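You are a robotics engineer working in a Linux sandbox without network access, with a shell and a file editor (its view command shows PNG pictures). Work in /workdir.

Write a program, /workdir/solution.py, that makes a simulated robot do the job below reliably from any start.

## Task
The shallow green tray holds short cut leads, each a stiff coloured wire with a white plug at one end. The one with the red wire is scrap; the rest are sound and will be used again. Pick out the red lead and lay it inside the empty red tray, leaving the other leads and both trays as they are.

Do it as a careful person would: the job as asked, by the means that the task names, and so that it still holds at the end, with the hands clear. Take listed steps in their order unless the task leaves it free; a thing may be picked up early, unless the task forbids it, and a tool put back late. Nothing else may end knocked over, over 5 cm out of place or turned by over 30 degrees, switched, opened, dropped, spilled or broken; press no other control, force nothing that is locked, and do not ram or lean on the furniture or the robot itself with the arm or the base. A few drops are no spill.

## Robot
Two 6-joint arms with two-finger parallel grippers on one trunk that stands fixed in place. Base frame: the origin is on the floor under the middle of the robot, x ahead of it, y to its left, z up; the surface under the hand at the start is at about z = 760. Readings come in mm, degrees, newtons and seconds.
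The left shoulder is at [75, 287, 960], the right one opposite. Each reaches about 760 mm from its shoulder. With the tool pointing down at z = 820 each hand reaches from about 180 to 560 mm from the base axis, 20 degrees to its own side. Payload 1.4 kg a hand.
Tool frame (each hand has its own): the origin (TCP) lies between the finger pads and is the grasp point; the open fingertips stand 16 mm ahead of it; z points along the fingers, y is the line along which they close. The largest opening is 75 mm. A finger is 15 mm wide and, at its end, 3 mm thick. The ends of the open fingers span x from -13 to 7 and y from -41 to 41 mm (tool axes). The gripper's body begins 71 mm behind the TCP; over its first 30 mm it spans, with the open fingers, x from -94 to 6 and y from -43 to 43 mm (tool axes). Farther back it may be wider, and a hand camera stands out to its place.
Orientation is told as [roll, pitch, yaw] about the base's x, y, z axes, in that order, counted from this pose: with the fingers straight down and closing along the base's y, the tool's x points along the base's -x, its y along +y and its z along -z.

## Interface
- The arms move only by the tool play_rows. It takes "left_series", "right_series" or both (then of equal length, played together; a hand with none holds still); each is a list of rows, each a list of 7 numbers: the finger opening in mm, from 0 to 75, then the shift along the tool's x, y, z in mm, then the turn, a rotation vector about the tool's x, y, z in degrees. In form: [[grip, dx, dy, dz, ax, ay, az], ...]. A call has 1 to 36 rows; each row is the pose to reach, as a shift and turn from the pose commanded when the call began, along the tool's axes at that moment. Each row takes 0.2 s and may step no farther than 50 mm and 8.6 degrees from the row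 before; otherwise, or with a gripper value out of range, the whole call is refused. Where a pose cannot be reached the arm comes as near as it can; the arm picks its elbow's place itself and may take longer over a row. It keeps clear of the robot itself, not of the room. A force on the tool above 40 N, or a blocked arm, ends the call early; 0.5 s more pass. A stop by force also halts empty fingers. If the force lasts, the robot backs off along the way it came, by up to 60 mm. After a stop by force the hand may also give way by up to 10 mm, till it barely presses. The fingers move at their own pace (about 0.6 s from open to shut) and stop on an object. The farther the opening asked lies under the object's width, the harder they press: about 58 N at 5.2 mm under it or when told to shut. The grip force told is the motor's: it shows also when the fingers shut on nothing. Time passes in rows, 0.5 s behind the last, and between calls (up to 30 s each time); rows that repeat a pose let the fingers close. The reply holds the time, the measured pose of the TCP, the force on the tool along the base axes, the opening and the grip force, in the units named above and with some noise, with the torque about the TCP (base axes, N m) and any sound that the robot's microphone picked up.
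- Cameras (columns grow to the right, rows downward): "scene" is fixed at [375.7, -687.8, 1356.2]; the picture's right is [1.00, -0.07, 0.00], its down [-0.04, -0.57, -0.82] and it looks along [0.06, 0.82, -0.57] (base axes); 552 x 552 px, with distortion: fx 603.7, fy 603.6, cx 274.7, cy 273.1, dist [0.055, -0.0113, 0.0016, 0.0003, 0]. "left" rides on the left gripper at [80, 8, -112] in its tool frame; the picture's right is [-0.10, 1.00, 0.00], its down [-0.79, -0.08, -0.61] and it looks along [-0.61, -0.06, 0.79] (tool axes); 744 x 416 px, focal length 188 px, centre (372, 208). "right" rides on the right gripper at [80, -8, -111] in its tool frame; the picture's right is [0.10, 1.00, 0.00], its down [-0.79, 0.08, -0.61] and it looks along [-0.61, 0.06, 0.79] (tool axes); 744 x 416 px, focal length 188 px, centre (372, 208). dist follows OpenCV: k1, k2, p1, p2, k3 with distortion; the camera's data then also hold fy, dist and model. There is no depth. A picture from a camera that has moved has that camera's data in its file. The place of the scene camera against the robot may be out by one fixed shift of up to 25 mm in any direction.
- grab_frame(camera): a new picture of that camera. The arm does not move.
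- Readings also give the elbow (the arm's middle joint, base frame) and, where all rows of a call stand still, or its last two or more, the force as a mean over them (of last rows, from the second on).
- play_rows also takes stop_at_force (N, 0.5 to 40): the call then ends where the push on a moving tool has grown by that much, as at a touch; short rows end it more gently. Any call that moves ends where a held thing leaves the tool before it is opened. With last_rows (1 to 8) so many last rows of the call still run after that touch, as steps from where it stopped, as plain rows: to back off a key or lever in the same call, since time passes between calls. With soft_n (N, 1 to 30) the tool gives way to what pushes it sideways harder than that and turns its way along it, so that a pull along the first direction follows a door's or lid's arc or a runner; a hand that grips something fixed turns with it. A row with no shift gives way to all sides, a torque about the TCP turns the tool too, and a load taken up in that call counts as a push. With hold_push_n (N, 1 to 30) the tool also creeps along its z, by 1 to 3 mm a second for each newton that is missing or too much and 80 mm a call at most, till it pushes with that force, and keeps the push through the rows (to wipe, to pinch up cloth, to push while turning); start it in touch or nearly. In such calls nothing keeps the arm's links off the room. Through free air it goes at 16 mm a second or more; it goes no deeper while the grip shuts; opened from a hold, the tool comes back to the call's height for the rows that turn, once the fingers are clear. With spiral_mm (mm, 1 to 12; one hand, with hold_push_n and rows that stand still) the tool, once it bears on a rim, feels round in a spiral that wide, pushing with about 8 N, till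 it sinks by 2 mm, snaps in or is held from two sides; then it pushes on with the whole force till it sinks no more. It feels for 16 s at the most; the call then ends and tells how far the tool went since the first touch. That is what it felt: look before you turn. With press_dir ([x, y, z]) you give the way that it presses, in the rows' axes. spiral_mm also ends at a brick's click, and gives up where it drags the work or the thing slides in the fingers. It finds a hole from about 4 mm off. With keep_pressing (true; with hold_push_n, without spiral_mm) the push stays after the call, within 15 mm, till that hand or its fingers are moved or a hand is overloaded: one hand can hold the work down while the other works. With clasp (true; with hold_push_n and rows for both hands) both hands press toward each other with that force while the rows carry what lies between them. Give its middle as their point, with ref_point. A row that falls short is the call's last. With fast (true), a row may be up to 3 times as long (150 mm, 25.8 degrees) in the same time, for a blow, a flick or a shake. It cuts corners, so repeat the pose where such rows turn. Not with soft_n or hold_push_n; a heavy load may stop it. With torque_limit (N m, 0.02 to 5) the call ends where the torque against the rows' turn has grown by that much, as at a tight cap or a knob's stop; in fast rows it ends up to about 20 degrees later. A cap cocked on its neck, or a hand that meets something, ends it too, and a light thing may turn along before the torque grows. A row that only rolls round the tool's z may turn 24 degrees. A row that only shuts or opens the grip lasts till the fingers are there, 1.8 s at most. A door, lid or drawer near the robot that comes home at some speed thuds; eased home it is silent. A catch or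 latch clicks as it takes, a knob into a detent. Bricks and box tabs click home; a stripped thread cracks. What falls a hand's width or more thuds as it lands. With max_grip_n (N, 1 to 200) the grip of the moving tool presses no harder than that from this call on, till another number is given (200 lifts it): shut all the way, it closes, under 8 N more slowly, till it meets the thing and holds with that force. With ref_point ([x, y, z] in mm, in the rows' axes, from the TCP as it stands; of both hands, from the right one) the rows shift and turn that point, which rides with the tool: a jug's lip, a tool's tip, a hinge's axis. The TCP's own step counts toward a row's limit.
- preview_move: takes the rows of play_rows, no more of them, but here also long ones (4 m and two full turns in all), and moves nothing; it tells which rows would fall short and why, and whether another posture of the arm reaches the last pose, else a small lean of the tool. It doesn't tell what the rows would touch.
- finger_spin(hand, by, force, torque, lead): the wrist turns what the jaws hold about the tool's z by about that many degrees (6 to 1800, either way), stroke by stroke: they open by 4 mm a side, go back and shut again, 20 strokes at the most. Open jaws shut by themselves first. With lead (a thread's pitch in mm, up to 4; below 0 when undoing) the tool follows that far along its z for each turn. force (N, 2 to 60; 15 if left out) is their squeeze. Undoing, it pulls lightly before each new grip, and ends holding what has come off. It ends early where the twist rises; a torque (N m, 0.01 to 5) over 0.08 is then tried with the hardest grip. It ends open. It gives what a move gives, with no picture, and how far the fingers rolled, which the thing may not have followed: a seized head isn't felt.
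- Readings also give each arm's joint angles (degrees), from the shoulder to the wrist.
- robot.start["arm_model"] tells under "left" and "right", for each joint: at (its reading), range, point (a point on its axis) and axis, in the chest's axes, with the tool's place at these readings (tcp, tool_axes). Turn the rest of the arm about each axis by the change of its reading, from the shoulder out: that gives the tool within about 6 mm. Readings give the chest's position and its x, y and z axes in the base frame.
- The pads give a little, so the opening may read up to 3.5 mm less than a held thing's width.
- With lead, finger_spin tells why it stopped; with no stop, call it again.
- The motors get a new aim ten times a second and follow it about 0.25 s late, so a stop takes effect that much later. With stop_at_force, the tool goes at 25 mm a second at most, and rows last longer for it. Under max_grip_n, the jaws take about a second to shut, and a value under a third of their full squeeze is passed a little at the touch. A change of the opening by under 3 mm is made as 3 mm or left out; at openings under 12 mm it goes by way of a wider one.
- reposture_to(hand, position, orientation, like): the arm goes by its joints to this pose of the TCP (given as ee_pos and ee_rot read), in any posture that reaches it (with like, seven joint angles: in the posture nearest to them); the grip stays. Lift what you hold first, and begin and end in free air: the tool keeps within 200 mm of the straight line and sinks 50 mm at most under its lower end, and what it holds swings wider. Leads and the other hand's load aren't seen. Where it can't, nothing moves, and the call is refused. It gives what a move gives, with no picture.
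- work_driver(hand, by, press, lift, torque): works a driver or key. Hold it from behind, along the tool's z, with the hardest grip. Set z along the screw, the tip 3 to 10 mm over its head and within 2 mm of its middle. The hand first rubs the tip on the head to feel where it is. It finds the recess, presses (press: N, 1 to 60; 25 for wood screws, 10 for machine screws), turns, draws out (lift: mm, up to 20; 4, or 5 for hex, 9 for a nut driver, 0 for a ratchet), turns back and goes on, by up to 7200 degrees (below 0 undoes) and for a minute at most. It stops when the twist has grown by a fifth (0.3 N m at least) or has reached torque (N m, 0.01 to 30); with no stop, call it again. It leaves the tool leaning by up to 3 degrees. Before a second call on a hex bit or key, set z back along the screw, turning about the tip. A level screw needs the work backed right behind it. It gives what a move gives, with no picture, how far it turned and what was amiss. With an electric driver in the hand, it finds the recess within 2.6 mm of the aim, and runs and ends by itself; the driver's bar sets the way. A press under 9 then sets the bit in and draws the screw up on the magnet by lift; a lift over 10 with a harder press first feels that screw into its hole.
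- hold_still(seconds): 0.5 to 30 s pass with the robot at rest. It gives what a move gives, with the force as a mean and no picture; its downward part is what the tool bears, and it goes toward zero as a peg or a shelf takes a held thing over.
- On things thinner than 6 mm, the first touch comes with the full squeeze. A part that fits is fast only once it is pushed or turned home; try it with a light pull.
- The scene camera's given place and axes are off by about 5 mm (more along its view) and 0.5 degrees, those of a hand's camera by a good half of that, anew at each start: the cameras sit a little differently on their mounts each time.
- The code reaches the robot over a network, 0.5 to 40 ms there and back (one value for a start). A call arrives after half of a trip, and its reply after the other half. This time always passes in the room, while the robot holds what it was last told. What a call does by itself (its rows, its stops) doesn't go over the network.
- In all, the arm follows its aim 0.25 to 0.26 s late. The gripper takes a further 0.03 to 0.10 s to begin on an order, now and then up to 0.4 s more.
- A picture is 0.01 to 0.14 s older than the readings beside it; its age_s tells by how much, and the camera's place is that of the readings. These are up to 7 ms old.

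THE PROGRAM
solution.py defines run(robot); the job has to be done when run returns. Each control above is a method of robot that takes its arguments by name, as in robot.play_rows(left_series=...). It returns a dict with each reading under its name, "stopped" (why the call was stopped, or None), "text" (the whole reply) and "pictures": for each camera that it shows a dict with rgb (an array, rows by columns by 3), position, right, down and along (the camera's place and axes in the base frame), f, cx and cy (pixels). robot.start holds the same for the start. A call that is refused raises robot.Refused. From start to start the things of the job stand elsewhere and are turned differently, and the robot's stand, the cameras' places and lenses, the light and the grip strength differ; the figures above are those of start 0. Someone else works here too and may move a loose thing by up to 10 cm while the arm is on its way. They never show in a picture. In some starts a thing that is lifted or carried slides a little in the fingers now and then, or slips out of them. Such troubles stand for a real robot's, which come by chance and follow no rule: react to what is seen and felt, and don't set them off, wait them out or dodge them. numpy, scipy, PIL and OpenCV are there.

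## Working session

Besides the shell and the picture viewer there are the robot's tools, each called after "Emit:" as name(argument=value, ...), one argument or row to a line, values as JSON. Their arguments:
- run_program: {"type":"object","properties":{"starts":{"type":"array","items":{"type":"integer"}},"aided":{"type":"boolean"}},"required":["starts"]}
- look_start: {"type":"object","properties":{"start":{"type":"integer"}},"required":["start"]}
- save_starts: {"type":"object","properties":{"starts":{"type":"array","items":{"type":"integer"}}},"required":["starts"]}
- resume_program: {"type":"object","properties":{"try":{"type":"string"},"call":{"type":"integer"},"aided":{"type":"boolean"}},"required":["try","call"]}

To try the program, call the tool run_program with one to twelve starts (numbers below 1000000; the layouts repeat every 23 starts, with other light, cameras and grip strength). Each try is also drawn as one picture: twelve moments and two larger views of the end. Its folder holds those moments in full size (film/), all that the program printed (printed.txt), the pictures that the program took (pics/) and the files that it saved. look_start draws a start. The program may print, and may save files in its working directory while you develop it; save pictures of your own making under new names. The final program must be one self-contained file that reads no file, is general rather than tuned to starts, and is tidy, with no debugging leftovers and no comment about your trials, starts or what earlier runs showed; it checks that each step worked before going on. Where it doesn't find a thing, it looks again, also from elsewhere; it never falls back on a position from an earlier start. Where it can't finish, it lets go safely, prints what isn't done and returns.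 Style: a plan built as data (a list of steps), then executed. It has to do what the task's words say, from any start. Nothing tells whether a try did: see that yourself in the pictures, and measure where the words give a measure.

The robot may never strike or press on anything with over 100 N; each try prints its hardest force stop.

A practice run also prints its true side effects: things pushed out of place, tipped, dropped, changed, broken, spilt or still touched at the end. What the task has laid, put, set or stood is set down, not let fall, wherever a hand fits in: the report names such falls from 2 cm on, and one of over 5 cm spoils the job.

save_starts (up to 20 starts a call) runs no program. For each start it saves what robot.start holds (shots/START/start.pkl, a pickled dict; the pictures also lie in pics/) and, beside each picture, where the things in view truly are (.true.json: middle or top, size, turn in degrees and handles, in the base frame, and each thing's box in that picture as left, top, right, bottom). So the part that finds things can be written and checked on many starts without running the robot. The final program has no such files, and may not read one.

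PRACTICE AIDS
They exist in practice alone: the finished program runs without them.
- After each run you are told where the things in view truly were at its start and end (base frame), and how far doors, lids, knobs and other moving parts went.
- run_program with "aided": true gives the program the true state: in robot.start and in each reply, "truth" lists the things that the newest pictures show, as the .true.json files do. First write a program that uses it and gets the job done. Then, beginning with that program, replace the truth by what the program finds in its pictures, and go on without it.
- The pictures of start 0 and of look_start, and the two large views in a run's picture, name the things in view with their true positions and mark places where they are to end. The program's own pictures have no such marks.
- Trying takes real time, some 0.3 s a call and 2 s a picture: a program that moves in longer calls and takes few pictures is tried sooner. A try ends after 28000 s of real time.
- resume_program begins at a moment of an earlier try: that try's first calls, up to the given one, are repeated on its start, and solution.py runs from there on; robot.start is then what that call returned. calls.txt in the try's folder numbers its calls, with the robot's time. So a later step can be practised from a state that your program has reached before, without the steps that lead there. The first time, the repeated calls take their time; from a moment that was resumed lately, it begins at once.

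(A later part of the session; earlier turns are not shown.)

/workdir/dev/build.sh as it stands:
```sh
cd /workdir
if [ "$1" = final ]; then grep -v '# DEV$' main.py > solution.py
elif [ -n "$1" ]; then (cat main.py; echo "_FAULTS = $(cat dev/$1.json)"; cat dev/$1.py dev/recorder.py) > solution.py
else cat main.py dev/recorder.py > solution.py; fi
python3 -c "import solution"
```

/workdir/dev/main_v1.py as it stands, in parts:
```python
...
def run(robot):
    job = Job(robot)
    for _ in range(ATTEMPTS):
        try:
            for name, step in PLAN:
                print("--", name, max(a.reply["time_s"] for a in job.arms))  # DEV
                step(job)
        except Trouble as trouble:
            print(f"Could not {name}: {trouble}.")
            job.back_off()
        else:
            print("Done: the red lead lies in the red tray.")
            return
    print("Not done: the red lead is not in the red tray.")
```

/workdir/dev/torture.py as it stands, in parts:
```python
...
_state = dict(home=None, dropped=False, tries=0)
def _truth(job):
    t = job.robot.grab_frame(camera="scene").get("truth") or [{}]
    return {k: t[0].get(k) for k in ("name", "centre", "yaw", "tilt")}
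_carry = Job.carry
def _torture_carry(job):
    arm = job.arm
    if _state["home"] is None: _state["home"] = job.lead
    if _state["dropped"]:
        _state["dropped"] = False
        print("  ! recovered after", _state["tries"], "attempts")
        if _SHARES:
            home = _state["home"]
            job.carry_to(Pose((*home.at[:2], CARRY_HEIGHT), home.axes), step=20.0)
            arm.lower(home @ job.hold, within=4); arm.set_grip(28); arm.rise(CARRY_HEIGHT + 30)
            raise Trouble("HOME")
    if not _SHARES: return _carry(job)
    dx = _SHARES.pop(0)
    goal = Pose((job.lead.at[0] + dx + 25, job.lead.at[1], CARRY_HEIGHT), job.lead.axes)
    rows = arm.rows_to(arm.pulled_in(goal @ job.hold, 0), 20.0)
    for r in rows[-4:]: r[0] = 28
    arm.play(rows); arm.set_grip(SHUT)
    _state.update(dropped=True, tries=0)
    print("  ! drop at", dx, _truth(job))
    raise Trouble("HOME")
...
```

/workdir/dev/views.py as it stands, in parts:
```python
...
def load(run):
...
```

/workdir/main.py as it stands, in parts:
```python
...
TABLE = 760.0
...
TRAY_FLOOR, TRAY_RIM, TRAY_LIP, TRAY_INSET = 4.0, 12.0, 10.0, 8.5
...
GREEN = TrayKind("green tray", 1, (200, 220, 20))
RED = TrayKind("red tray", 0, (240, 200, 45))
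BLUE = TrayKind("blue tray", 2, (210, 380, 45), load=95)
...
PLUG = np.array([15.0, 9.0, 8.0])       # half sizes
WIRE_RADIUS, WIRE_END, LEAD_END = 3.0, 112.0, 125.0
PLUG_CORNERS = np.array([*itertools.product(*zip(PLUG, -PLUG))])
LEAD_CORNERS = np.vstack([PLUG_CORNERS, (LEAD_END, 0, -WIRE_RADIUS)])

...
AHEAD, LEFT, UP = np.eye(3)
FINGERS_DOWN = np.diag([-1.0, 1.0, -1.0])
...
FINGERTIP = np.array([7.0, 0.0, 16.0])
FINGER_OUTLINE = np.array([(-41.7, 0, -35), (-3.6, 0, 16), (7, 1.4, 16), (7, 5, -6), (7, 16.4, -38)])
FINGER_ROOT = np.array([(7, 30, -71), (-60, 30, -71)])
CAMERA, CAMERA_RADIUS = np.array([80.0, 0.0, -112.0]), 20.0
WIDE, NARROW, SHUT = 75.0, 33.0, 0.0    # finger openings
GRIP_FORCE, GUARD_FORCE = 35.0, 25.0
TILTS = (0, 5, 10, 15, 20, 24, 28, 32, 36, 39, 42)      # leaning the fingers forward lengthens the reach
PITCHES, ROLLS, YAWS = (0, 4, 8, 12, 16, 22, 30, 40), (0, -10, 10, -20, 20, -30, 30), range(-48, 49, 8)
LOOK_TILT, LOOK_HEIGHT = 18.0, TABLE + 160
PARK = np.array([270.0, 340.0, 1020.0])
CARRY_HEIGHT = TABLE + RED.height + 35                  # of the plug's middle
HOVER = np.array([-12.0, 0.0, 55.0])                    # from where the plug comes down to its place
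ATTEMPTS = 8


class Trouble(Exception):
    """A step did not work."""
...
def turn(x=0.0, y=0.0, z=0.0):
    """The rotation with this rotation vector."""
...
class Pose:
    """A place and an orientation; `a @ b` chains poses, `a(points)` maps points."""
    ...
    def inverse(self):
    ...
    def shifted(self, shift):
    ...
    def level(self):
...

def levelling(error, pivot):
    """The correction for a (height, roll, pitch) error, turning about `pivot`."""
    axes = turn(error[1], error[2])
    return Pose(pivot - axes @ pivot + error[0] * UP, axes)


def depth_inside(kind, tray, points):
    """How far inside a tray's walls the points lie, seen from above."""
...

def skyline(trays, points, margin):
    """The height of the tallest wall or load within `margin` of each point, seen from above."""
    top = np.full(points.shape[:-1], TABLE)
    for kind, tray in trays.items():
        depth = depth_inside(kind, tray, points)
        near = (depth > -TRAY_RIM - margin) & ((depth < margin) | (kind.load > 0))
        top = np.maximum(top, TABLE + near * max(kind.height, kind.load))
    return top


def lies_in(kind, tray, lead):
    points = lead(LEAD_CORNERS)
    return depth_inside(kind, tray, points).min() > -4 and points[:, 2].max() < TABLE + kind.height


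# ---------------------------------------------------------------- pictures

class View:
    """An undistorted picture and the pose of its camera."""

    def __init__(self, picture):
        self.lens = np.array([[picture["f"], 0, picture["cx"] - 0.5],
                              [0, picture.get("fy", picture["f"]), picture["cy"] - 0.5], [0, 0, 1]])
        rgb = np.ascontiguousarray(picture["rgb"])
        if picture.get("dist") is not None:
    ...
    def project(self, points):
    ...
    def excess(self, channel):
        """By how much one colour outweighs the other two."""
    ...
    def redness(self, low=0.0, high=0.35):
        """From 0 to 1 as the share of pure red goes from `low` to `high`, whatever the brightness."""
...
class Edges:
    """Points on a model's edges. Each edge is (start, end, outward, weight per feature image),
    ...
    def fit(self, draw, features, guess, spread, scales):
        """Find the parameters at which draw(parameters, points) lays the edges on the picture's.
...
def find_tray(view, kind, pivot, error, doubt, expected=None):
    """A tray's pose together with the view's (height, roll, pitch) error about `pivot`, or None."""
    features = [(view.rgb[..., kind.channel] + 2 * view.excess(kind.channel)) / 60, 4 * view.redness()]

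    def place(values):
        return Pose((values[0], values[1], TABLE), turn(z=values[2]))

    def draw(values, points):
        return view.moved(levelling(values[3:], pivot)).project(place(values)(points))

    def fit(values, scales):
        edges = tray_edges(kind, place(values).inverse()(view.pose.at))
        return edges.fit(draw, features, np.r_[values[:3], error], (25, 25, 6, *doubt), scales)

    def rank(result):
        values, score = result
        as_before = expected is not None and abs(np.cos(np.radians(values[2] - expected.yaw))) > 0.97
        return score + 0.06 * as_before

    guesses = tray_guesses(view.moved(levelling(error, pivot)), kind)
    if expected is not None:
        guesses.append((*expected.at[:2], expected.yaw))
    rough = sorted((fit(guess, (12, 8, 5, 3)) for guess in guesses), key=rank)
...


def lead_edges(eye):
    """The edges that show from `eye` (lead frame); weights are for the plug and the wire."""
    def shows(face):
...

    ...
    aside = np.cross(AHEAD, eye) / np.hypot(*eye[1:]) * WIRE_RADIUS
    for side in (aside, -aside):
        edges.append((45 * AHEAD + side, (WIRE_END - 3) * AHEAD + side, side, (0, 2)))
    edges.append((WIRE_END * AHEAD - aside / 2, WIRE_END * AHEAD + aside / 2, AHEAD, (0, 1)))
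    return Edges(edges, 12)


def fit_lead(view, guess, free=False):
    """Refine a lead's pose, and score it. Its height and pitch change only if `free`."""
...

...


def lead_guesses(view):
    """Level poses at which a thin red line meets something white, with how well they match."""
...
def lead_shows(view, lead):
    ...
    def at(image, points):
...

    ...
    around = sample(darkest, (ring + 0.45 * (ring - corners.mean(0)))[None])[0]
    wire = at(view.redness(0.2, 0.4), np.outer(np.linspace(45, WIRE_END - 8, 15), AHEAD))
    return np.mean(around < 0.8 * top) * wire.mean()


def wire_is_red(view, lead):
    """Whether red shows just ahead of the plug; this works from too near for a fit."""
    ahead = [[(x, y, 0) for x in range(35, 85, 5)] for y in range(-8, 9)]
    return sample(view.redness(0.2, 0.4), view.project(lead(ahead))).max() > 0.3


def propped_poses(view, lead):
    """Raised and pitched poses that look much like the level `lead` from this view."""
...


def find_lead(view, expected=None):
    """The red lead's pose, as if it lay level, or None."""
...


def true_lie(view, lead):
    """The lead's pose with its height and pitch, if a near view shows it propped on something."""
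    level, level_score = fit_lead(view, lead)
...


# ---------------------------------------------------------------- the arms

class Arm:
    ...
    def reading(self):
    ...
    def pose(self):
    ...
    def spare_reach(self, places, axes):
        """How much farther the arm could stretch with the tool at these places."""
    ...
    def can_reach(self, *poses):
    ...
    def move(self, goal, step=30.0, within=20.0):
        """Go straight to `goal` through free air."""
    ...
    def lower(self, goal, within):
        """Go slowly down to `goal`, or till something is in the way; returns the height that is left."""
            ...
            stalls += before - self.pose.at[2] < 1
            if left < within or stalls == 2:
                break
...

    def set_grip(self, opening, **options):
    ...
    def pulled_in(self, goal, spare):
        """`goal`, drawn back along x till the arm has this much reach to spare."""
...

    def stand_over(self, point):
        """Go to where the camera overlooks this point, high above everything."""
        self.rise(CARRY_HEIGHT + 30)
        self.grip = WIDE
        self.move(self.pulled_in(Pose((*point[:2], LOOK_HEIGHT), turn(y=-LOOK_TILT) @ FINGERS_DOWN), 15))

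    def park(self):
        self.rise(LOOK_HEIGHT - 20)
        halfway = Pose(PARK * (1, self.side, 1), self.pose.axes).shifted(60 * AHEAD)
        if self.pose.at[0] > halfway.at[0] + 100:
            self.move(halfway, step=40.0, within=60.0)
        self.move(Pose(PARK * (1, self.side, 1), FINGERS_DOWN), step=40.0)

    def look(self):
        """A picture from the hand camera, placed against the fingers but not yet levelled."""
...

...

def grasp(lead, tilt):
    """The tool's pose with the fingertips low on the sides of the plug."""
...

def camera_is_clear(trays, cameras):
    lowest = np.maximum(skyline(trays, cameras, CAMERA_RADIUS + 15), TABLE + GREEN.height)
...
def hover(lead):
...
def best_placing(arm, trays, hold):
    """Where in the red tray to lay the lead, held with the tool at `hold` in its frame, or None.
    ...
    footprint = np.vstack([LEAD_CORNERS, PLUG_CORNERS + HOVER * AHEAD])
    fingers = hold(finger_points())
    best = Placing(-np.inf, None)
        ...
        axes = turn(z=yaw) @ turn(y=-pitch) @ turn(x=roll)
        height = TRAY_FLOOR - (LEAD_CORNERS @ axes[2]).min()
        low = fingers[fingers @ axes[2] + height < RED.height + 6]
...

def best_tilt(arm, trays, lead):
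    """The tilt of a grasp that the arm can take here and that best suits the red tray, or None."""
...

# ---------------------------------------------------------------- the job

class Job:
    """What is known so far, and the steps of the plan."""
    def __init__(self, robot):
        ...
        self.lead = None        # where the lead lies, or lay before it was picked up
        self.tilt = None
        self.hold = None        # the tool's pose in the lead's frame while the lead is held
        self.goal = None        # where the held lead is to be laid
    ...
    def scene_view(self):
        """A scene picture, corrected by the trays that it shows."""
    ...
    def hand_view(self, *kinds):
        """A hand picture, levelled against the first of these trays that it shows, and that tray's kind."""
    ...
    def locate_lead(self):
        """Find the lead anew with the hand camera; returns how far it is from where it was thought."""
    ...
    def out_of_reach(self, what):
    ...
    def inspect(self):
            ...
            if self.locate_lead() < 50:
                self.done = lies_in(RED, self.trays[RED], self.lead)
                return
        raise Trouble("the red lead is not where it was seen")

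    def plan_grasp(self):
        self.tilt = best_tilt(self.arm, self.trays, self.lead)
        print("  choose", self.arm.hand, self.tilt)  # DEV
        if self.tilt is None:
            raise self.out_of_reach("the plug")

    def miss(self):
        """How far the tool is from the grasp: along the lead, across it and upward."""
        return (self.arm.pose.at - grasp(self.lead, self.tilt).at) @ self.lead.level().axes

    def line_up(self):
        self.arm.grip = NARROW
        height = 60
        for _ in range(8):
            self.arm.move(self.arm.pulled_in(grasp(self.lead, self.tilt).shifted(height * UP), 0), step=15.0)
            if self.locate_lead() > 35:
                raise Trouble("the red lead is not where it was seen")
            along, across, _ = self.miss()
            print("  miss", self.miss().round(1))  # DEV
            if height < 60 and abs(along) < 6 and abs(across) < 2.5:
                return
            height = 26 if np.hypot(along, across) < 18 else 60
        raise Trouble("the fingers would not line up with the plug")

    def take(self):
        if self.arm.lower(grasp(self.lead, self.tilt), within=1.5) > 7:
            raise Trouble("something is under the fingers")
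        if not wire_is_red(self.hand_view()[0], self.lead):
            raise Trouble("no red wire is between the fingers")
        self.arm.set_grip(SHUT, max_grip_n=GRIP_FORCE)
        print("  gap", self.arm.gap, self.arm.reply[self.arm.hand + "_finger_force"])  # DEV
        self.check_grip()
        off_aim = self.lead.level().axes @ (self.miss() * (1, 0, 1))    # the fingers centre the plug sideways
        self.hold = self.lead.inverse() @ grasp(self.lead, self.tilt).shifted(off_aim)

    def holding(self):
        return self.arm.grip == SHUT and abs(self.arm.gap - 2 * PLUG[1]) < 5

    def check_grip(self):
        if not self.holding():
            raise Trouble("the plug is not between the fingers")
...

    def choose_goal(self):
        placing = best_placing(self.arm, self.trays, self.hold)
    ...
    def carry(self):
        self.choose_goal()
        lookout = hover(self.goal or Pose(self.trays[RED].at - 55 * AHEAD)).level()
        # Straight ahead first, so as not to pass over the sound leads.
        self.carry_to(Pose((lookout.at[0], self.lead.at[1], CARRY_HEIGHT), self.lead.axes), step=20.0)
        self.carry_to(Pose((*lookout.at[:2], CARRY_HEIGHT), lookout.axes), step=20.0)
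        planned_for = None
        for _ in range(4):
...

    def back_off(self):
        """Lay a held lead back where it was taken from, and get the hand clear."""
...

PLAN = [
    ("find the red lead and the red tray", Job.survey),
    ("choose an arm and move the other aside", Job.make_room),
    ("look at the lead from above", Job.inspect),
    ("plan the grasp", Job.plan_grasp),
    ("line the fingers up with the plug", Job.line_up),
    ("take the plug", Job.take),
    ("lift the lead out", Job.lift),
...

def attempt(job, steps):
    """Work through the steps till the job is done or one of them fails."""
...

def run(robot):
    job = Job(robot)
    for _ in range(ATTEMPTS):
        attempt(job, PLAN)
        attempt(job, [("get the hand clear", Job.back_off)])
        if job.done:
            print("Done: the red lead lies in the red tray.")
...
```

```bash
cd /workdir && cp main.py dev/main_v3.py && python3 - <<'E'
s=open('main.py').read()
def rep(a,b):
    global s
    assert s.count(a)==1,(a,s.count(a))
    s=s.replace(a,b)
def between(a,b,new):
    global s
    i=s.index(a); j=s.index(b,i); s=s[:i]+new+s[j:]

rep('''WIRE_RADIUS, WIRE_END, LEAD_END = 3.0, 112.0, 125.0
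''','''WIRE_RADIUS, WIRE_Z = 3.0, -5.0
BALANCE, WIRE_END, LEAD_END = 35.0, 112.0, 125.0        # x of the balance point, the insulation's end and the tip
''')
rep("(LEAD_END, 0, -WIRE_RADIUS)])","(LEAD_END, 0, -PLUG[2])])")
rep("LOOK_TILT, LOOK_HEIGHT = 18.0, TABLE + 160\n","LOOK_TILT, LOOK_HEIGHT = 18.0, TABLE + 160\n")
rep('''ATTEMPTS = 8
''','''ATTEMPTS = 10

# Ways to take a lead, best first: where the fingertips go in its frame, and its width there.
Grip = namedtuple("Grip", "tip width opening tilt", defaults=[0])
GRIPS = [grip for aside in (0, 5, -5) for grip in (
    *(Grip((along, aside, -4), 2 * PLUG[1], NARROW) for along in (6, -3)),
    *(Grip((along, aside, -10), 2 * WIRE_RADIUS, 21.0) for along in (35, 60, 85)))]
''')
between('def skyline(','def lies_in','''def skyline(trays, points, margin):
    """The height of the tallest floor, wall or load within `margin` of each point, seen from above."""
    top = np.full(points.shape[:-1], TABLE)
    for kind, tray in trays.items():
        depth = depth_inside(kind, tray, points)
        height = np.maximum(np.where(depth < margin, kind.height, TRAY_FLOOR), kind.load)
        top = np.maximum(top, TABLE + height * (depth > -TRAY_RIM - margin))
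    return top


def resting(trays, lead):
    """The lead let down onto the trays' floors and walls from above this pose."""
    along, slopes = np.arange(5 - PLUG[0], LEAD_END - 5, 2), np.arange(-30, 61, 2)
    ground = skyline(trays, lead(np.outer(along, AHEAD)), -2)
    heights = (ground - np.outer(np.sin(np.radians(slopes)), along - BALANCE)).max(1)
    axes = turn(z=lead.yaw) @ turn(y=-slopes[heights.argmin()])
    return Pose((*lead.at[:2], heights.min() + axes[2] @ (-BALANCE, 0, PLUG[2])), axes)


def wire_points(along):
    return np.outer(along, AHEAD) + WIRE_Z * UP


''')
rep('''    for side in (aside, -aside):
        edges.append((45 * AHEAD + side, (WIRE_END - 3) * AHEAD + side, side, (0, 2)))
    edges.append((WIRE_END * AHEAD - aside / 2, WIRE_END * AHEAD + aside / 2, AHEAD, (0, 1)))
''','''    near, far, end = wire_points((45, WIRE_END - 3, WIRE_END))
    edges += [(near + side, far + side, side, (0, 2)) for side in (aside, -aside)]
    edges.append((end - aside / 2, end + aside / 2, AHEAD, (0, 1)))
''')
between('def fit_lead(','def lead_guesses','''def fit_lead(view, guess):
    """Refine a lead's place and yaw, and score it."""
    def place(values):
        return Pose(guess.at + guess.level().axes[:, :2] @ values[:2], turn(z=values[2]) @ guess.axes)

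    values, score = lead_edges(guess.inverse()(view.pose.at)).fit(
        lambda values, points: view.project(place(values)(points)),
        view.lead_features, np.zeros(3), (8, 6, 5), (4, 3, 2, 1.2, 1.2))
    return place(values), score


''')
rep("np.outer(np.linspace(45, WIRE_END - 8, 15), AHEAD))","wire_points(np.linspace(45, WIRE_END - 8, 15)))")
rep("ahead = [[(x, y, 0) for x in range(35, 85, 5)] for y in range(-8, 9)]","ahead = [wire_points(range(35, 85, 5)) + aside * LEFT for aside in range(-8, 9)]")
between('def propped_poses(','def find_lead','')
between('def true_lie(','# ---------------------------------------------------------------- the arms','''def true_lie(view, trays, lead):
    """The pose that can rest among the trays and looks from this view like the level `lead`."""
    def gap(first, second):
        return np.abs(first(LEAD_CORNERS) - second(LEAD_CORNERS))[:, 2].max()

    poses = [resting(trays, lead)]
    if gap(poses[0], lead) > 6:
        sight = lead.at - view.pose.at
        normal = np.cross(sight, lead.axes[:, 0])
        for rise, angle in itertools.product(range(-4, 46, 4), range(-24, 60, 3)):
            ahead = turn(*angle * normal / np.linalg.norm(normal)) @ lead.axes[:, 0]
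            yaw, pitch = np.degrees([np.arctan2(ahead[1], ahead[0]), np.arcsin(ahead[2])])
            seen = Pose(lead.at + sight * rise / sight[2], turn(z=yaw) @ turn(y=-pitch))
            rests = resting(trays, seen)
            if gap(seen, rests) < 6 and all(gap(rests, other) > 4 for other in poses):
                poses.append(rests)
    fits = [fit_lead(view, pose) for pose in poses]
    print("  lie", [(round(p.at[2] - 772), round(np.degrees(np.arcsin(p.axes[2, 0]))), round(score, 2)) for p, score in fits])  # DEV
    return max(fits, key=lambda fit: fit[1])[0]


''')
rep("if left < within or stalls == 2:","if left < within or stalls > (left < 7):")
between('    def stand_over(','    def look(','''    def stand_over(self, point):
        """Go to where the camera overlooks this point, high above everything."""
        self.rise(CARRY_HEIGHT + 30)
        self.grip = WIDE
        self.move(self.pulled_in(leaning((*point[:2], LOOK_HEIGHT), LOOK_TILT), 15))

    def park(self):
        self.rise(LOOK_HEIGHT - 20)
        place = PARK * (1, self.side, 1)
        if self.pose.at[0] > place[0] + 160:
            self.move(leaning(place + 60 * AHEAD, LOOK_TILT), step=40.0, within=60.0)
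        self.move(leaning(place, 0), step=40.0)

''')
rep('''def levelling(error, pivot):''','''def leaning(at, tilt, yaw=0.0):
    """A tool pose with the fingers pointing down and `tilt` forward."""
    return Pose(at, turn(z=yaw) @ turn(y=-tilt) @ FINGERS_DOWN)


def levelling(error, pivot):''')
between('def grasp(','def camera_is_clear','''def grasp(lead, grip):
    """The tool's pose for this grip."""
    return leaning(lead(grip.tip), grip.tilt, lead.yaw) @ Pose(-FINGERTIP)


def finger_points(opening):
    """Points along the edges of both fingers (tool frame)."""
    edges = [(FINGER_OUTLINE[2], FINGER_OUTLINE[4]), (FINGER_OUTLINE[4], FINGER_ROOT[0]), (FINGER_OUTLINE[1], FINGER_ROOT[1])]
    finger = np.vstack([np.linspace(*edge, 12) for edge in edges]) + opening / 2 * LEFT
    return np.vstack([finger, finger * (1, -1, 1)])


''')
rep("fingers = hold(finger_points())","fingers = hold(finger_points(NARROW))")
rep("height = TRAY_FLOOR - (LEAD_CORNERS @ axes[2]).min()","height = TRAY_FLOOR - (np.vstack([LEAD_CORNERS, hold(FINGERTIP)]) @ axes[2]).min()")
between('def best_tilt(','# ---------------------------------------------------------------- the job','''def grip_options(arm, trays, lead, grips):
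    """The first of `grips` that has room between the walls, at each tilt that works, best for the red tray first."""
    def works(grip, margin):
        tool = grasp(lead, grip)
        fingers = tool(finger_points(grip.opening))
        has_room = (np.maximum(fingers[:, 2], TABLE + TRAY_FLOOR) >= skyline(trays, fingers, margin)).all()
        return has_room and camera_is_clear(trays, tool(CAMERA)) and arm.spare_reach(tool.at + 30 * UP, tool.axes) > 3

    def merit(grip):
        placing = best_placing(arm, trays, lead.inverse() @ grasp(lead, grip))
        return placing.merit - 0.012 * (grip.tilt - 20) ** 2 if placing else -200 - abs(grip.tilt - 20)

    for margin, grip in itertools.product((5, 2, -1), grips):
        options = [option for option in (grip._replace(tilt=tilt) for tilt in TILTS) if works(option, margin)]
        if options:
            print("  margin", margin, [option.tilt for option in options])  # DEV
            return sorted(options, key=merit, reverse=True)
    return []


''')
rep('''        self.tilt = None
''','''        self.home = None        # where the lead was first found
        self.grip = None
        self.tried = set()      # the tips of the grips tried on the lead as it lies
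''')
rep("true_lie(view, lead)\n","true_lie(view, self.trays, lead)\n")
rep('''                self.done = lies_in(RED, self.trays[RED], self.lead)
''','''                self.home = self.home or self.lead
                self.done = lies_in(RED, self.trays[RED], self.lead)
''')
between('    def plan_grasp(','    def choose_goal','''    def plan_grasp(self):
        options = grip_options(self.arm, self.trays, self.lead, [grip for grip in GRIPS if grip.tip not in self.tried])
        for self.grip in options:
            tool = grasp(self.lead, self.grip)
            if self.arm.can_reach(tool.shifted(30 * UP), tool, tool.shifted(-10 * AHEAD - 5 * UP)):
                print("  choose", self.arm.hand, self.grip)  # DEV
                return
        self.tried = self.tried | {self.grip.tip} if options else set()
        raise self.out_of_reach("the lead")

    def line_up(self):
        self.arm.grip = self.grip.opening
        height = 60
        for _ in range(8):
            self.arm.move(self.arm.pulled_in(grasp(self.lead, self.grip).shifted(height * UP), 0), step=15.0)
            if self.locate_lead() > 35:
                raise Trouble("the red lead is not where it was seen")
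            along, across, _ = (self.arm.pose.at - grasp(self.lead, self.grip).at) @ self.lead.level().axes
            print("  miss", round(along, 1), round(across, 1))  # DEV
            if height < 60 and abs(along) < 6 and abs(across) < 2.5:
                return
            height = 26 if np.hypot(along, across) < 18 else 60
        raise Trouble("the fingers would not line up with the lead")

    def take(self):
        self.tried.add(self.grip.tip)
        tool = grasp(self.lead, self.grip)
        if self.arm.lower(tool, within=1.5) > 7:
            raise Trouble("something is under the fingers")
        if not wire_is_red(self.hand_view()[0], self.lead):
            raise Trouble("no red wire is between the fingers")
        self.arm.set_grip(SHUT, max_grip_n=GRIP_FORCE)
        print("  gap", self.arm.gap, self.arm.reply[self.arm.hand + "_finger_force"])  # DEV
        hold = self.lead.inverse() @ Pose(self.arm.pose.at, tool.axes)
        self.hold = Pose(hold.at * (1, 0, 1), hold.axes)    # the fingers centre the lead sideways
        self.check_grip()

    def holding(self):
        return self.arm is not None and self.arm.grip == SHUT and -4.5 < self.arm.gap - self.grip.width < 3.5

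    def check_grip(self):
        if not self.holding():
            raise Trouble("the lead is not between the fingers")

    def carry_to(self, lead, **options):
        self.arm.move(self.arm.pulled_in(lead @ self.hold, 0), **options)
        self.check_grip()

    def carry_over(self, spot, axes, **options):
        """Carry the lead to where its plug is above `spot` and all of it is higher than the trays."""
        hanging = -(LEAD_CORNERS @ axes[2]).min()
        self.carry_to(Pose((*spot[:2], CARRY_HEIGHT + hanging), axes), step=20.0, **options)

    def lift(self):
        self.carry_over(self.lead.at, self.lead.axes, within=7.0)
        self.tried.clear()

''')
rep("CARRY_HEIGHT = TABLE + RED.height + 35                  # of the plug's middle","CARRY_HEIGHT = TABLE + RED.height + 27                  # of the lead's lowest point")
rep("self.rise(CARRY_HEIGHT + 30)","self.rise(CARRY_HEIGHT + 40)")
rep('''        self.carry_to(Pose((lookout.at[0], self.lead.at[1], CARRY_HEIGHT), self.lead.axes), step=20.0)
        self.carry_to(Pose((*lookout.at[:2], CARRY_HEIGHT), lookout.axes), step=20.0)
''','''        self.carry_over((lookout.at[0], self.lead.at[1]), self.lead.axes)
        self.carry_over(lookout.at, lookout.axes)
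''')
rep("hover(self.goal or Pose(self.trays[RED].at - 55 * AHEAD)).level()","hover(self.goal or Pose(self.trays[RED].at - 55 * AHEAD, turn(z=-self.lead.yaw) @ self.lead.axes))")
between('    def back_off(','PLAN = [','''    def put_back(self, place):
        """Set a held lead down at this place, pitched as it was taken."""
        if not self.holding():
            return
        lead = resting({}, place).shifted(TRAY_FLOOR * UP)
        lead = Pose(lead.at, turn(z=place.yaw - self.lead.yaw) @ self.lead.axes)
        self.arm.rise(CARRY_HEIGHT + 20)
        self.carry_over(lead.at, lead.axes)
        if self.arm.lower(lead @ self.hold, within=4.0) > 15:
            raise Trouble("the lead does not get down there")
        self.arm.set_grip(self.grip.opening)

    def back_off(self):
        if self.arm is None:
            return
        if self.arm.grip == SHUT:
            self.arm.set_grip(self.grip.opening)
        self.arm.park()


''')
rep('''("line the fingers up with the plug", Job.line_up),
    ("take the plug", Job.take),''','''("line the fingers up with the lead", Job.line_up),
    ("take the lead", Job.take),''')
between('def attempt(','\0' if False else 'def run(','''# After each attempt; every one of these is tried, whatever became of the one before.
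TIDY_UP = [
    ("put the lead back in its own place", lambda job: job.put_back(job.home)),
    ("put the lead back where it lay", lambda job: job.put_back(job.lead)),
    ("get the hand clear", Job.back_off),
]


def perform(job, name, step):
    """Do one step; returns whether it worked."""
    print("--", name, max(arm.reply["time_s"] for arm in job.arms))  # DEV
    try:
        step(job)
    except Trouble as trouble:
        print(f"Could not {name}: {trouble}.")
        return False
    return True


''')
rep('''        attempt(job, PLAN)
        attempt(job, [("get the hand clear", Job.back_off)])
''','''        for name, step in PLAN:
            if not perform(job, name, step) or job.done:
                break
        for name, step in TIDY_UP:
            perform(job, name, step)
''')
open('main.py','w').write(s)
E
python3 -c "import main; print(len(main.GRIPS))"
cat > dev/cache2.py <<'E'
import pickle,sys; sys.path.insert(0,'.')
from main import *
# views between each drop and the next lowering, with the true pose of the dropped lead
out=[]
for run in sys.argv[1:]:
    L=pickle.load(open(run+'/log.pkl','rb'))
    class R:
        start=L[0][2]
        def grab_frame(s,camera): return s.frame
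    rb=R(); job=Job(rb); truth=None; import io,contextlib
    for i,(n,kw,r) in enumerate(L):
        if n=='play_rows':
            for a in job.arms: a.reply=r
            if any(s[0][0]==0 and s[-1][0]==28 for k,s in kw.items() if 'series' in k): truth='next'
            if 'stop_at_force' in kw: truth=None
        if n!='grab_frame': continue
        rb.frame=r
        if truth=='next': truth=r['truth'][0]; drop=i; continue
        if truth is None and i>12: continue
        with contextlib.redirect_stdout(io.StringIO()):
            if kw['camera']=='scene': v=job.scene_view()
            else: job.arm=job.arms[kw['camera']=='right']; v,k=job.hand_view(GREEN,RED)
        g=[t for t in r['truth'] if t['name']=='crimped lead tray']
        if truth: out.append(dict(run=run,drop=drop,i=i,cam=kw['camera'],rgb=v.rgb.astype(np.uint8),lens=v.lens,pose=(v.pose.at,v.pose.axes),truth=truth,green=g and g[0]['centre'],trays={k.name:(t.at,t.axes) for k,t in job.trays.items()}))
pickle.dump(out,open('dev/drops.pkl','wb')); print(len(out))
E
time python3 dev/cache2.py runs/012_start*
```

```text
15
83
real	1m5.715s
user	1m4.702s
sys	0m0.906s
```

```bash
cd /workdir && cat > dev/t21.py <<'E'
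import pickle,sys,io,contextlib,time; sys.path.insert(0,'.')
from main import *
np.set_printoptions(suppress=True,precision=0,linewidth=200,legacy='1.25')
KINDS={k.name:k for k in (RED,GREEN,BLUE)}
last=None; prev=None; count=0
for d in pickle.load(open('dev/drops.pkl','rb')):
    v=View.__new__(View); v.rgb=d['rgb'].astype(np.float32); v.lens=d['lens']; v.pose=Pose(*d['pose'])
    trays={KINDS[k]:Pose(*t) for k,t in d['trays'].items()}; t=d['truth']
    if (d['run'],d['drop'])!=last: last=(d['run'],d['drop']); prev=None; count=0; print('\n'+d['run'][-2:],d['drop'],t['centre'][2],t['yaw'],t['tilt'],end=': ')
    count+=1
    if count>4: continue
    buf=io.StringIO()
    with contextlib.redirect_stdout(buf):
        l=find_lead(v,prev if d['cam']!='scene' else None)
        p=l and (l if d['cam']=='scene' else true_lie(v,trays,l))
    q=buf.getvalue().split()[2]
    if not p: print('NONE',q,end=' | '); continue
    prev=p
    if d['cam']=='scene': print('q',q,end=' | '); continue
    c=p(55*AHEAD)-(trays[GREEN].at-d['green'])*(1,1,0) if d['green'] else p(55*AHEAD)
    e=(c-t['centre'])@turn(z=t['yaw'])
    print(q,e,'y%d p%d'%((p.yaw-t['yaw']+180)%360-180,np.degrees(np.arcsin(p.axes[2,0]))),end=' | ')
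    if len(sys.argv)>1: print(buf.getvalue().split('\n')[1])
E
time python3 dev/t21.py
```

```text
69 18 793.0 10.0 18: NONE 0.06 | NONE 0.07 | NONE 0.07 | 0.63 [0. 0. 1.] y1 p20 | 
69 70 795.0 54.0 25: q 0.51 | 0.98 [ 1. -2. -1.] y-1 p19 | 0.98 [ 1. -1.  0.] y-2 p20 | 0.77 [ 3. -0.  1.] y-3 p22 | 
69 120 768.0 87.0 174: NONE 0.07 | NONE 0.06 | NONE 0.07 | 0.52 [-0. -1.  4.] y0 p0 | 
69 407 779.0 75.0 90: q 0.3 | 1.27 [-1.  2.  3.] y3 p8 | 1.2 [1. 3. 3.] y2 p8 | 0.88 [3. 3. 3.] y3 p8 | 
75 20 777.0 5.0 176: q 0.64 | 1.26 [-0.  1.  7.] y1 p10 | 1.28 [-1.  1.  7.] y1 p10 | 1.22 [-0.  0.  8.] y1 p10 | 
75 70 779.0 -3.0 174: q 0.64 | 1.22 [  8. -14.  10.] y1 p14 | 0.86 [  2. -22.   9.] y0 p14 | 0.72 [  2. -23.   8.] y1 p14 | 
75 122 790.0 -11.0 164: q 0.25 | 1.23 [  9. -12.  12.] y1 p22 | 0.93 [-5.  2.  9.] y0 p18 | 0.9 [-6.  4.  9.] y0 p18 | 
75 202 789.0 -7.0 166: q 0.33 | 1.21 [-4.  2. 10.] y0 p18 | 0.88 [-7.  2.  8.] y0 p16 | 0.85 [-6.  3.  8.] y0 p16 | 
76 18 797.0 -9.0 21: q 0.56 | 1.13 [-0.  0.  1.] y0 p24 | 0.98 [0. 1. 0.] y0 p22 | 1.0 [ 2.  0. -1.] y0 p22 | 
76 62 797.0 1.0 90: q 0.45 | 0.97 [-0. -4.  2.] y-3 p24 | 0.91 [ 1. -3.  6.] y-2 p29 | 0.87 [ 1. -4.  3.] y-3 p25 | 
76 106 774.0 99.0 89: q 0.71 | 1.38 [ 1. -7. -2.] y-2 p0 | q 0.72 | 1.3 [ 2. -9. -2.] y-1 p0 | 
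76 237 774.0 92.0 178: q 0.56 | 1.27 [-0. -1.  7.] y0 p8 | 1.22 [ 1. -0.  7.] y0 p8 | 0.96 [3. 0. 7.] y0 p8 | 
80 18 783.0 -4.0 9: q 0.7 | 1.09 [ 2. -2.  0.] y-1 p10 | 0.99 [ 1. -1.  0.] y-1 p10 | 0.44 [ 4. -1.  0.] y0 p10 | 
80 62 796.0 -4.0 21: q 0.68 | 1.08 [ 1. -1.  1.] y-1 p22 | 0.86 [ 4. -2. -0.] y-1 p22 | 0.8 [ 2. -2.  0.] y-1 p22 | 
80 106 779.0 72.0 168: q 0.65 | 1.0 [-3. -1.  9.] y0 p14 | q 0.65 | 0.51 [3. 1. 7.] y3 p12 | 
real	1m25.825s
user	1m33.357s
sys	0m2.734s
```

```bash
cd /workdir && grep -m3 -E "quality" runs/012_start69/trace.txt; python3 - <<'E'
import pickle,cv2,numpy as np,sys
sys.path.insert(0,'.')
from main import *
D=pickle.load(open('dev/drops.pkl','rb')); ims=[]
for d in D:
    if d['run'].endswith('75') and d['drop']==70: print(d['i'],d['cam'],d['green'],d['trays']['green tray'][0].round(),d['truth']['centre'])
seen=set()
for d in D:
    k=(d['run'],d['drop'])
    if d['cam']=='scene' and k not in seen and (d['run'].endswith('69') or k[1] in (122,202)):
        seen.add(k); v=View.__new__(View); v.lens=d['lens']; v.pose=Pose(*d['pose']); u=v.project(np.array(d['truth']['centre'])).astype(int)
        ims.append(cv2.resize(d['rgb'][u[1]-45:u[1]+45,u[0]-70:u[0]+70,::-1],None,fx=3,fy=3,interpolation=cv2.INTER_CUBIC))
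cv2.imwrite('dev/sheet.png',np.vstack([np.hstack(ims[:3]),np.hstack(ims[3:6])]))
E
```

```text
  lead quality 0.57
  lead quality 1.3
  lead quality 1.21
75 scene [450.0, 47.0, 770.0] [471.  58. 760.] [549.0, 46.0, 779.0]
78 left [450.0, 47.0, 770.0] [446.  60. 760.] [549.0, 46.0, 779.0]
81 left [450.0, 47.0, 770.0] [458.  66. 760.] [549.0, 46.0, 779.0]
83 left [450.0, 47.0, 770.0] [463.  68. 760.] [549.0, 46.0, 779.0]
85 left [450.0, 47.0, 770.0] [459.  70. 760.] [549.0, 46.0, 779.0]
```

View /workdir/dev/sheet.png

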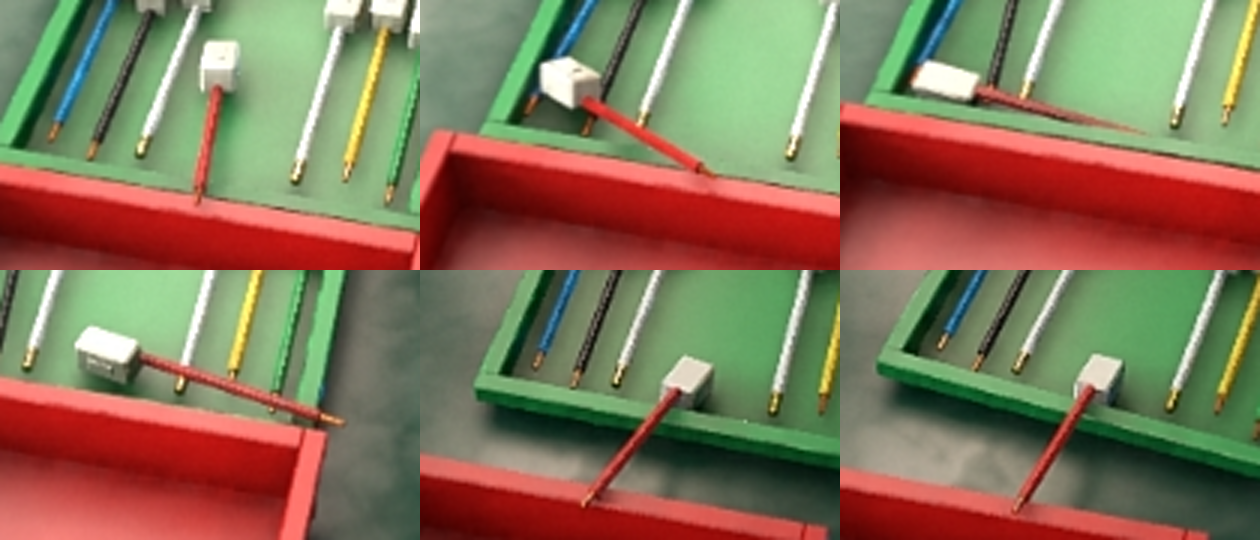

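```bash
cd /workdir && grep -E "drop at|(hand|scene) green|  lead \[" runs/012_start75/trace.txt | cut -c1-110 | head -44
```

```text
  scene green tray (array([470.,  58.]), 180, 0.63)
  hand green tray (array([448.,  45.]), 2, array([-2.7,  1.3, -0.2]), 0.64)
  lead [393.2  43.4 772. ] 2.0
  hand green tray (array([447.,  44.]), 1, array([-2.3,  2.2, -0.3]), 0.58)
  lead [393.   42.3 772. ] 1.5
  hand green tray (array([447.,  45.]), 1, array([-2. ,  2.4, -0.4]), 0.57)
  lead [394.7  43.2 772. ] 1.6
  hand green tray (array([448.,  46.]), 1, array([-1.8,  2.4, -0.5]), 0.54)
  lead [392.7  43.8 772. ] 2.0
  ! drop at 80 {'name': 'stiff lead', 'centre': [519.0, 52.0, 777.0], 'yaw': 5.0, 'tilt': 176}
  scene green tray (array([471.,  58.]), 180, 0.62)
  hand green tray (array([449.,  45.]), 2, array([-3.1,  1.6, -0.5]), 0.66)
  lead [467.   44.1 767.2] 8.2
  hand green tray (array([449.,  43.]), -179, array([-2.8,  2.3,  0. ]), 0.63)
  lead [465.1  43.  772. ] 6.1
  hand green tray (array([448.,  44.]), 1, array([-2.5,  2.5, -0.1]), 0.6)
  lead [466.   43.5 772. ] 6.0
  hand green tray (array([449.,  43.]), 1, array([-1.9,  2.1, -0.3]), 0.58)
  lead [466.6  44.4 772. ] 6.0
  hand green tray (array([449.,  44.]), 1, array([-1.9,  2.2, -0.2]), 0.57)
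  lead [466.7  44.5 772. ] 5.4
  scene green tray (array([470.,  58.]), 180, 0.63)
  hand green tray (array([448.,  46.]), 2, array([-3.2,  1.7, -0.2]), 0.61)
  lead [392.8  47.3 772. ] 2.1
  hand green tray (array([447.,  44.]), 1, array([-2.6,  2.3, -0.4]), 0.59)
  lead [394.8  45.9 772. ] 1.6
  hand green tray (array([448.,  45.]), 1, array([-2.1,  2.4, -0.4]), 0.57)
  lead [395.5  46.7 772. ] 1.5
  hand green tray (array([448.,  45.]), 1, array([-2. ,  2.3, -0.4]), 0.55)
  lead [392.4  46.8 772. ] 1.7
  ! drop at 115 {'name': 'stiff lead', 'centre': [549.0, 46.0, 779.0], 'yaw': -3.0, 'tilt': 174}
  scene green tray (array([471.,  58.]), 180, 0.62)
  hand green tray (array([446.,  60.]), 92, array([11.6,  1.6, -0.2]), 0.54)
  lead [501.4  45.8 770.8] -0.7
  hand green tray (array([457.,  66.]), 90, array([5.9, 2.7, 0.3]), 0.5)
  lead [501.9  44.4 776. ] -2.2
  hand green tray (array([462.,  68.]), 91, array([ 5.9,  2.2, -0. ]), 0.49)
  lead [504.7  45.5 776.5] -1.7
  hand green tray (array([459.,  70.]), 90, array([5.9, 2.7, 0.7]), 0.47)
  lead [503.6  45.8 776.3] -1.6
  scene green tray (array([476.,  60.]), 179, 0.64)
  hand green tray (array([453.,  50.]), 1, array([-3. ,  1.8, -0.1]), 0.6)
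  lead [387.9  51.  772. ] -6.7
  hand green tray (array([452.,  47.]), 0, array([-2.8,  2.1, -0.6]), 0.59)
```

```bash
cd /workdir && cat > dev/t22.py <<'E'
import pickle,sys,io,contextlib; sys.path.insert(0,'.')
import main; from main import *
np.set_printoptions(suppress=True,precision=1,linewidth=200,legacy='1.25')
L=pickle.load(open('runs/012_start75/log.pkl','rb'))
class R:
    start=L[0][2]
    def grab_frame(s,camera): return s.frame
rb=R(); job=Job(rb)
for i,(n,kw,r) in enumerate(L[:79]):
    if n=='play_rows':
        for a in job.arms: a.reply=r
    if n!='grab_frame' or not (i<8 or i>=75): continue
    rb.frame=r
    if i==78:
        old=Edges.fit
        def fit(self,draw,f,g,sp,sc):
            v,s=old(self,draw,f,g,sp,sc)
            if len(v)==6: print(np.array(g)[:3],'->',v,round(s,2))
            return v,s
        Edges.fit=fit
        cv2.imwrite('dev/sheet.png',r['pictures']['left']['rgb'][...,::-1])
    if kw['camera']=='scene': job.scene_view()
    else: job.arm=job.arms[kw['camera']=='right']; job.hand_view(GREEN,RED)
E
python3 dev/t22.py | tail -16
```

```text
  scene blue tray (array([523., 455.]), 180, 0.61)
[489.2  88.4   0. ] -> [511.9  48.9   2.3  -0.7   2.5  -0.4] 0.42
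[447.6  48.4   0. ] -> [504.6  44.9   2.6  -1.6   1.4   1. ] 0.4
[447.6 128.4   0. ] -> [445.4 124.7   2.5  -6.8   0.2  -1.2] 0.34
[530.9  48.4   0. ] -> [530.6  42.9   2.1  -1.8   0.7  -0.1] 0.37
[530.9 128.5   0. ] -> [528.2 130.4   2.3  -5.4   0.4  -0.8] 0.2
[489.2  88.4  90. ] -> [503.3  72.5  90.2  12.2   4.8   1.8] 0.32
[437.6  58.4  90. ] -> [483.5  47.9  92.3 -21.    2.2  -0.5] 0.36
[437.6 118.4  90. ] -> [438.8 120.3  91.2  -0.9   3.1  -0.4] 0.33
[540.9  58.4  90. ] -> [533.1  62.7  89.6  13.5   2.2   0.4] 0.33
[540.9 118.5  90. ] -> [527.7 123.8  92.    0.8   2.3  -1.2] 0.17
[470.5  57.5 179.6] -> [509.1  45.8 182.4  -1.3   1.7   0.1] 0.42
[504.6  44.9   2.6] -> [515.4  46.9   1.7  -2.2   1.8  -1.3] 0.36
[509.1  45.8 182.4] -> [516.1  47.3 181.6  -2.2   2.   -1.4] 0.37
[511.9  48.9   2.3] -> [532.3  47.8   1.3  -2.8   2.   -0.4] 0.28
  hand green tray (array([516.,  47.]), -178, array([-2.2,  2. , -1.4]), 0.37)
```

View /workdir/dev/sheet.png

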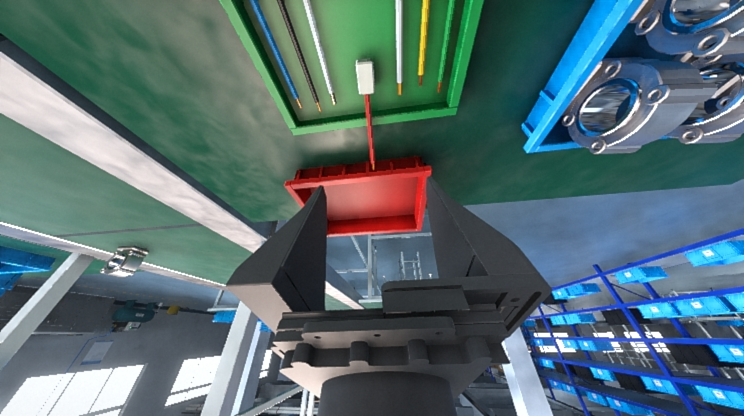

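```bash
cd /workdir && cat > dev/t23.py <<'E'
"""Replay the tray fits of logged runs and count those that disagree with the truth."""
import pickle,sys,io,contextlib,glob,json,re,importlib,os
os.environ['OMP_NUM_THREADS']='1'; os.environ['OPENBLAS_NUM_THREADS']='1'
sys.path.insert(0,'.'); sys.path.insert(0,'dev')
M=importlib.import_module(sys.argv[1]); import numpy as np, cv2; cv2.setNumThreads(1)
def one(run):
    L=pickle.load(open(run+'/log.pkl','rb'))
    class R:
        start=L[0][2]
        def grab_frame(s,camera): return s.frame
    rb=R(); job=M.Job(rb); out=[]; deep=False
    for i,(n,kw,r) in enumerate(L[:290]):
        if n=='play_rows':
            for a in job.arms: a.reply=r
            deep='stop_at_force' in kw
        if n!='grab_frame' or deep: continue
        rb.frame=r; buf=io.StringIO()
        with contextlib.redirect_stdout(buf):
            if kw['camera']=='scene': job.scene_view(); scene=dict(job.trays); continue
            job.arm=job.arms[kw['camera']=='right']
            far=job.arm.reading.at[0]>scene[M.GREEN].at[0]+110
            v,k=job.hand_view(*((M.RED,M.GREEN) if far else (M.GREEN,M.RED)))
        if k is None: out.append((run[5:],i,'none',0,0,0,0)); continue
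        t=job.trays[k]; sc=float(buf.getvalue().strip().split()[-1].rstrip(')').replace('np.float64(',''))
        out.append((run[5:],i,k.name,round(float(np.linalg.norm(t.at-scene[k].at))),round(float((t.yaw-scene[k].yaw+90)%180-90)),round(float(job.arm.error[0]),1),sc))
    return out
if __name__=='__main__':
    from multiprocessing import Pool
    runs=[r for a in sys.argv[2:] for r in sorted(glob.glob(a))]
    res=Pool(2).map(one,runs,1); bad=[]
    for o in res:
        med=np.median([e[5] for e in o])
        bad+=[e for e in o if e[2]=='none' or e[3]>45 or abs(e[4])>10 or abs(e[5]-med)>6.5]
    al=[e for o in res for e in o]
    for name in ('green tray','red tray'): print(name,len([e for e in al if e[2]==name]),np.percentile([e[6] for e in al if e[2]==name],[0,5,50]).round(2))
    print(len(bad),bad[:24])
E
sed 's/features = \[(view.rgb\[..., kind.channel\] + 2 \* view.excess(kind.channel)) \/ 60/features = [(view.rgb[..., kind.channel] + 2 * np.maximum(view.excess(kind.channel), 0)) \/ 60/' main.py > dev/mainA.py; diff main.py dev/mainA.py | wc -l
time python3 dev/t23.py main 'runs/012_start*' 'runs/009_start5*'; time python3 dev/t23.py mainA 'runs/012_start*' 'runs/009_start5*'
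```

```text
4
green tray 259 [0.41 0.48 0.58]
red tray 26 [0.52 0.53 0.56]
20 [('012_start75', 78, 'green tray', 41, -88, 2.1, 0.55), ('012_start75', 81, 'green tray', 50, -88, -9.3, 0.59), ('012_start75', 83, 'green tray', 49, -88, -8.0, 0.59), ('012_start75', 85, 'green tray', 48, -88, -7.4, 0.59), ('012_start75', 92, 'green tray', 48, -88, -11.5, 0.62), ('012_start75', 226, 'green tray', 36, -88, 4.9, 0.56), ('012_start80', 4, 'green tray', 30, -1, -2.2, 0.6), ('012_start80', 7, 'green tray', 31, -1, -6.3, 0.58), ('012_start80', 9, 'green tray', 32, -1, -5.6, 0.53), ('012_start80', 26, 'green tray', 28, -1, -2.9, 0.66), ('012_start80', 48, 'green tray', 31, -1, -2.7, 0.59), ('012_start80', 51, 'green tray', 32, -1, -5.6, 0.59), ('012_start80', 53, 'green tray', 32, -1, -5.7, 0.5), ('012_start80', 59, 'green tray', 32, -1, -6.3, 0.55), ('012_start80', 70, 'green tray', 29, -1, -3.6, 0.64), ('012_start80', 92, 'green tray', 31, -1, -2.9, 0.61), ('012_start80', 95, 'green tray', 32, -1, -5.6, 0.58), ('012_start80', 97, 'green tray', 32, -1, -3.9, 0.51), ('012_start80', 103, 'green tray', 32, -1, -6.1, 0.55), ('012_start80', 114, 'green tray', 27, -1, -3.0, 0.58)]
green tray 259 [0.4  0.47 0.58]
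red tray 26 [0.51 0.53 0.56]
11 [('012_start80', 4, 'green tray', 30, -1, -2.4, 0.6), ('012_start80', 9, 'green tray', 31, -1, -5.6, 0.53), ('012_start80', 26, 'green tray', 27, -1, -2.9, 0.65), ('012_start80', 48, 'green tray', 30, -1, -2.6, 0.59), ('012_start80', 51, 'green tray', 31, -1, -5.6, 0.59), ('012_start80', 53, 'green tray', 31, -1, -5.7, 0.5), ('012_start80', 70, 'green tray', 28, -1, -3.4, 0.64), ('012_start80', 92, 'green tray', 31, -1, -3.0, 0.61), ('012_start80', 95, 'green tray', 32, -1, -5.6, 0.58), ('012_start80', 97, 'green tray', 32, -1, -3.8, 0.5), ('012_start80', 114, 'green tray', 26, -1, -3.0, 0.58)]
real	1m58.976s
user	3m51.280s
sys	0m3.520s

real	1m52.067s
user	3m38.202s
sys	0m3.047s
```

```bash
cd /workdir && python3 - <<'E'
s=open('main.py').read()
a='    features = [(view.rgb[..., kind.channel] + 2 * view.excess(kind.channel)) / 60, 4 * view.redness()]\n'
assert a in s
s=s.replace(a,'    features = [(view.rgb[..., kind.channel] + 2 * view.excess(kind.channel).clip(0)) / 60, 4 * view.redness()]\n')
open('main.py','w').write(s)
t=open('dev/torture.py').read()
t=t.replace('''            home = _state["home"]
            job.carry_to(Pose((*home.at[:2], CARRY_HEIGHT), home.axes), step=20.0)
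            arm.lower(home @ job.hold, within=4); arm.set_grip(28); arm.rise(CARRY_HEIGHT + 30)
''','')
t=t.replace("job.lead.at[1], CARRY_HEIGHT)","job.lead.at[1], CARRY_HEIGHT + 8)")
t=t.replace('''"attempts")''','''"attempts", job.grip.tip, job.grip.tilt)''')
t=t.replace('''return {k: t[0].get(k) for k in ("name", "centre", "yaw", "tilt")}''','''return [t[0].get(k) for k in ("centre", "yaw", "tilt")]''')
open('dev/torture.py','w').write(t)
E
cat > dev/torture.json <<'E'
{"69": [130, 145, 160], "75": [145, 175, 200], "76": [150, 135, 165], "80": [140, 155, 190]}
E
sh dev/build.sh torture
```

```text
(no output)
```

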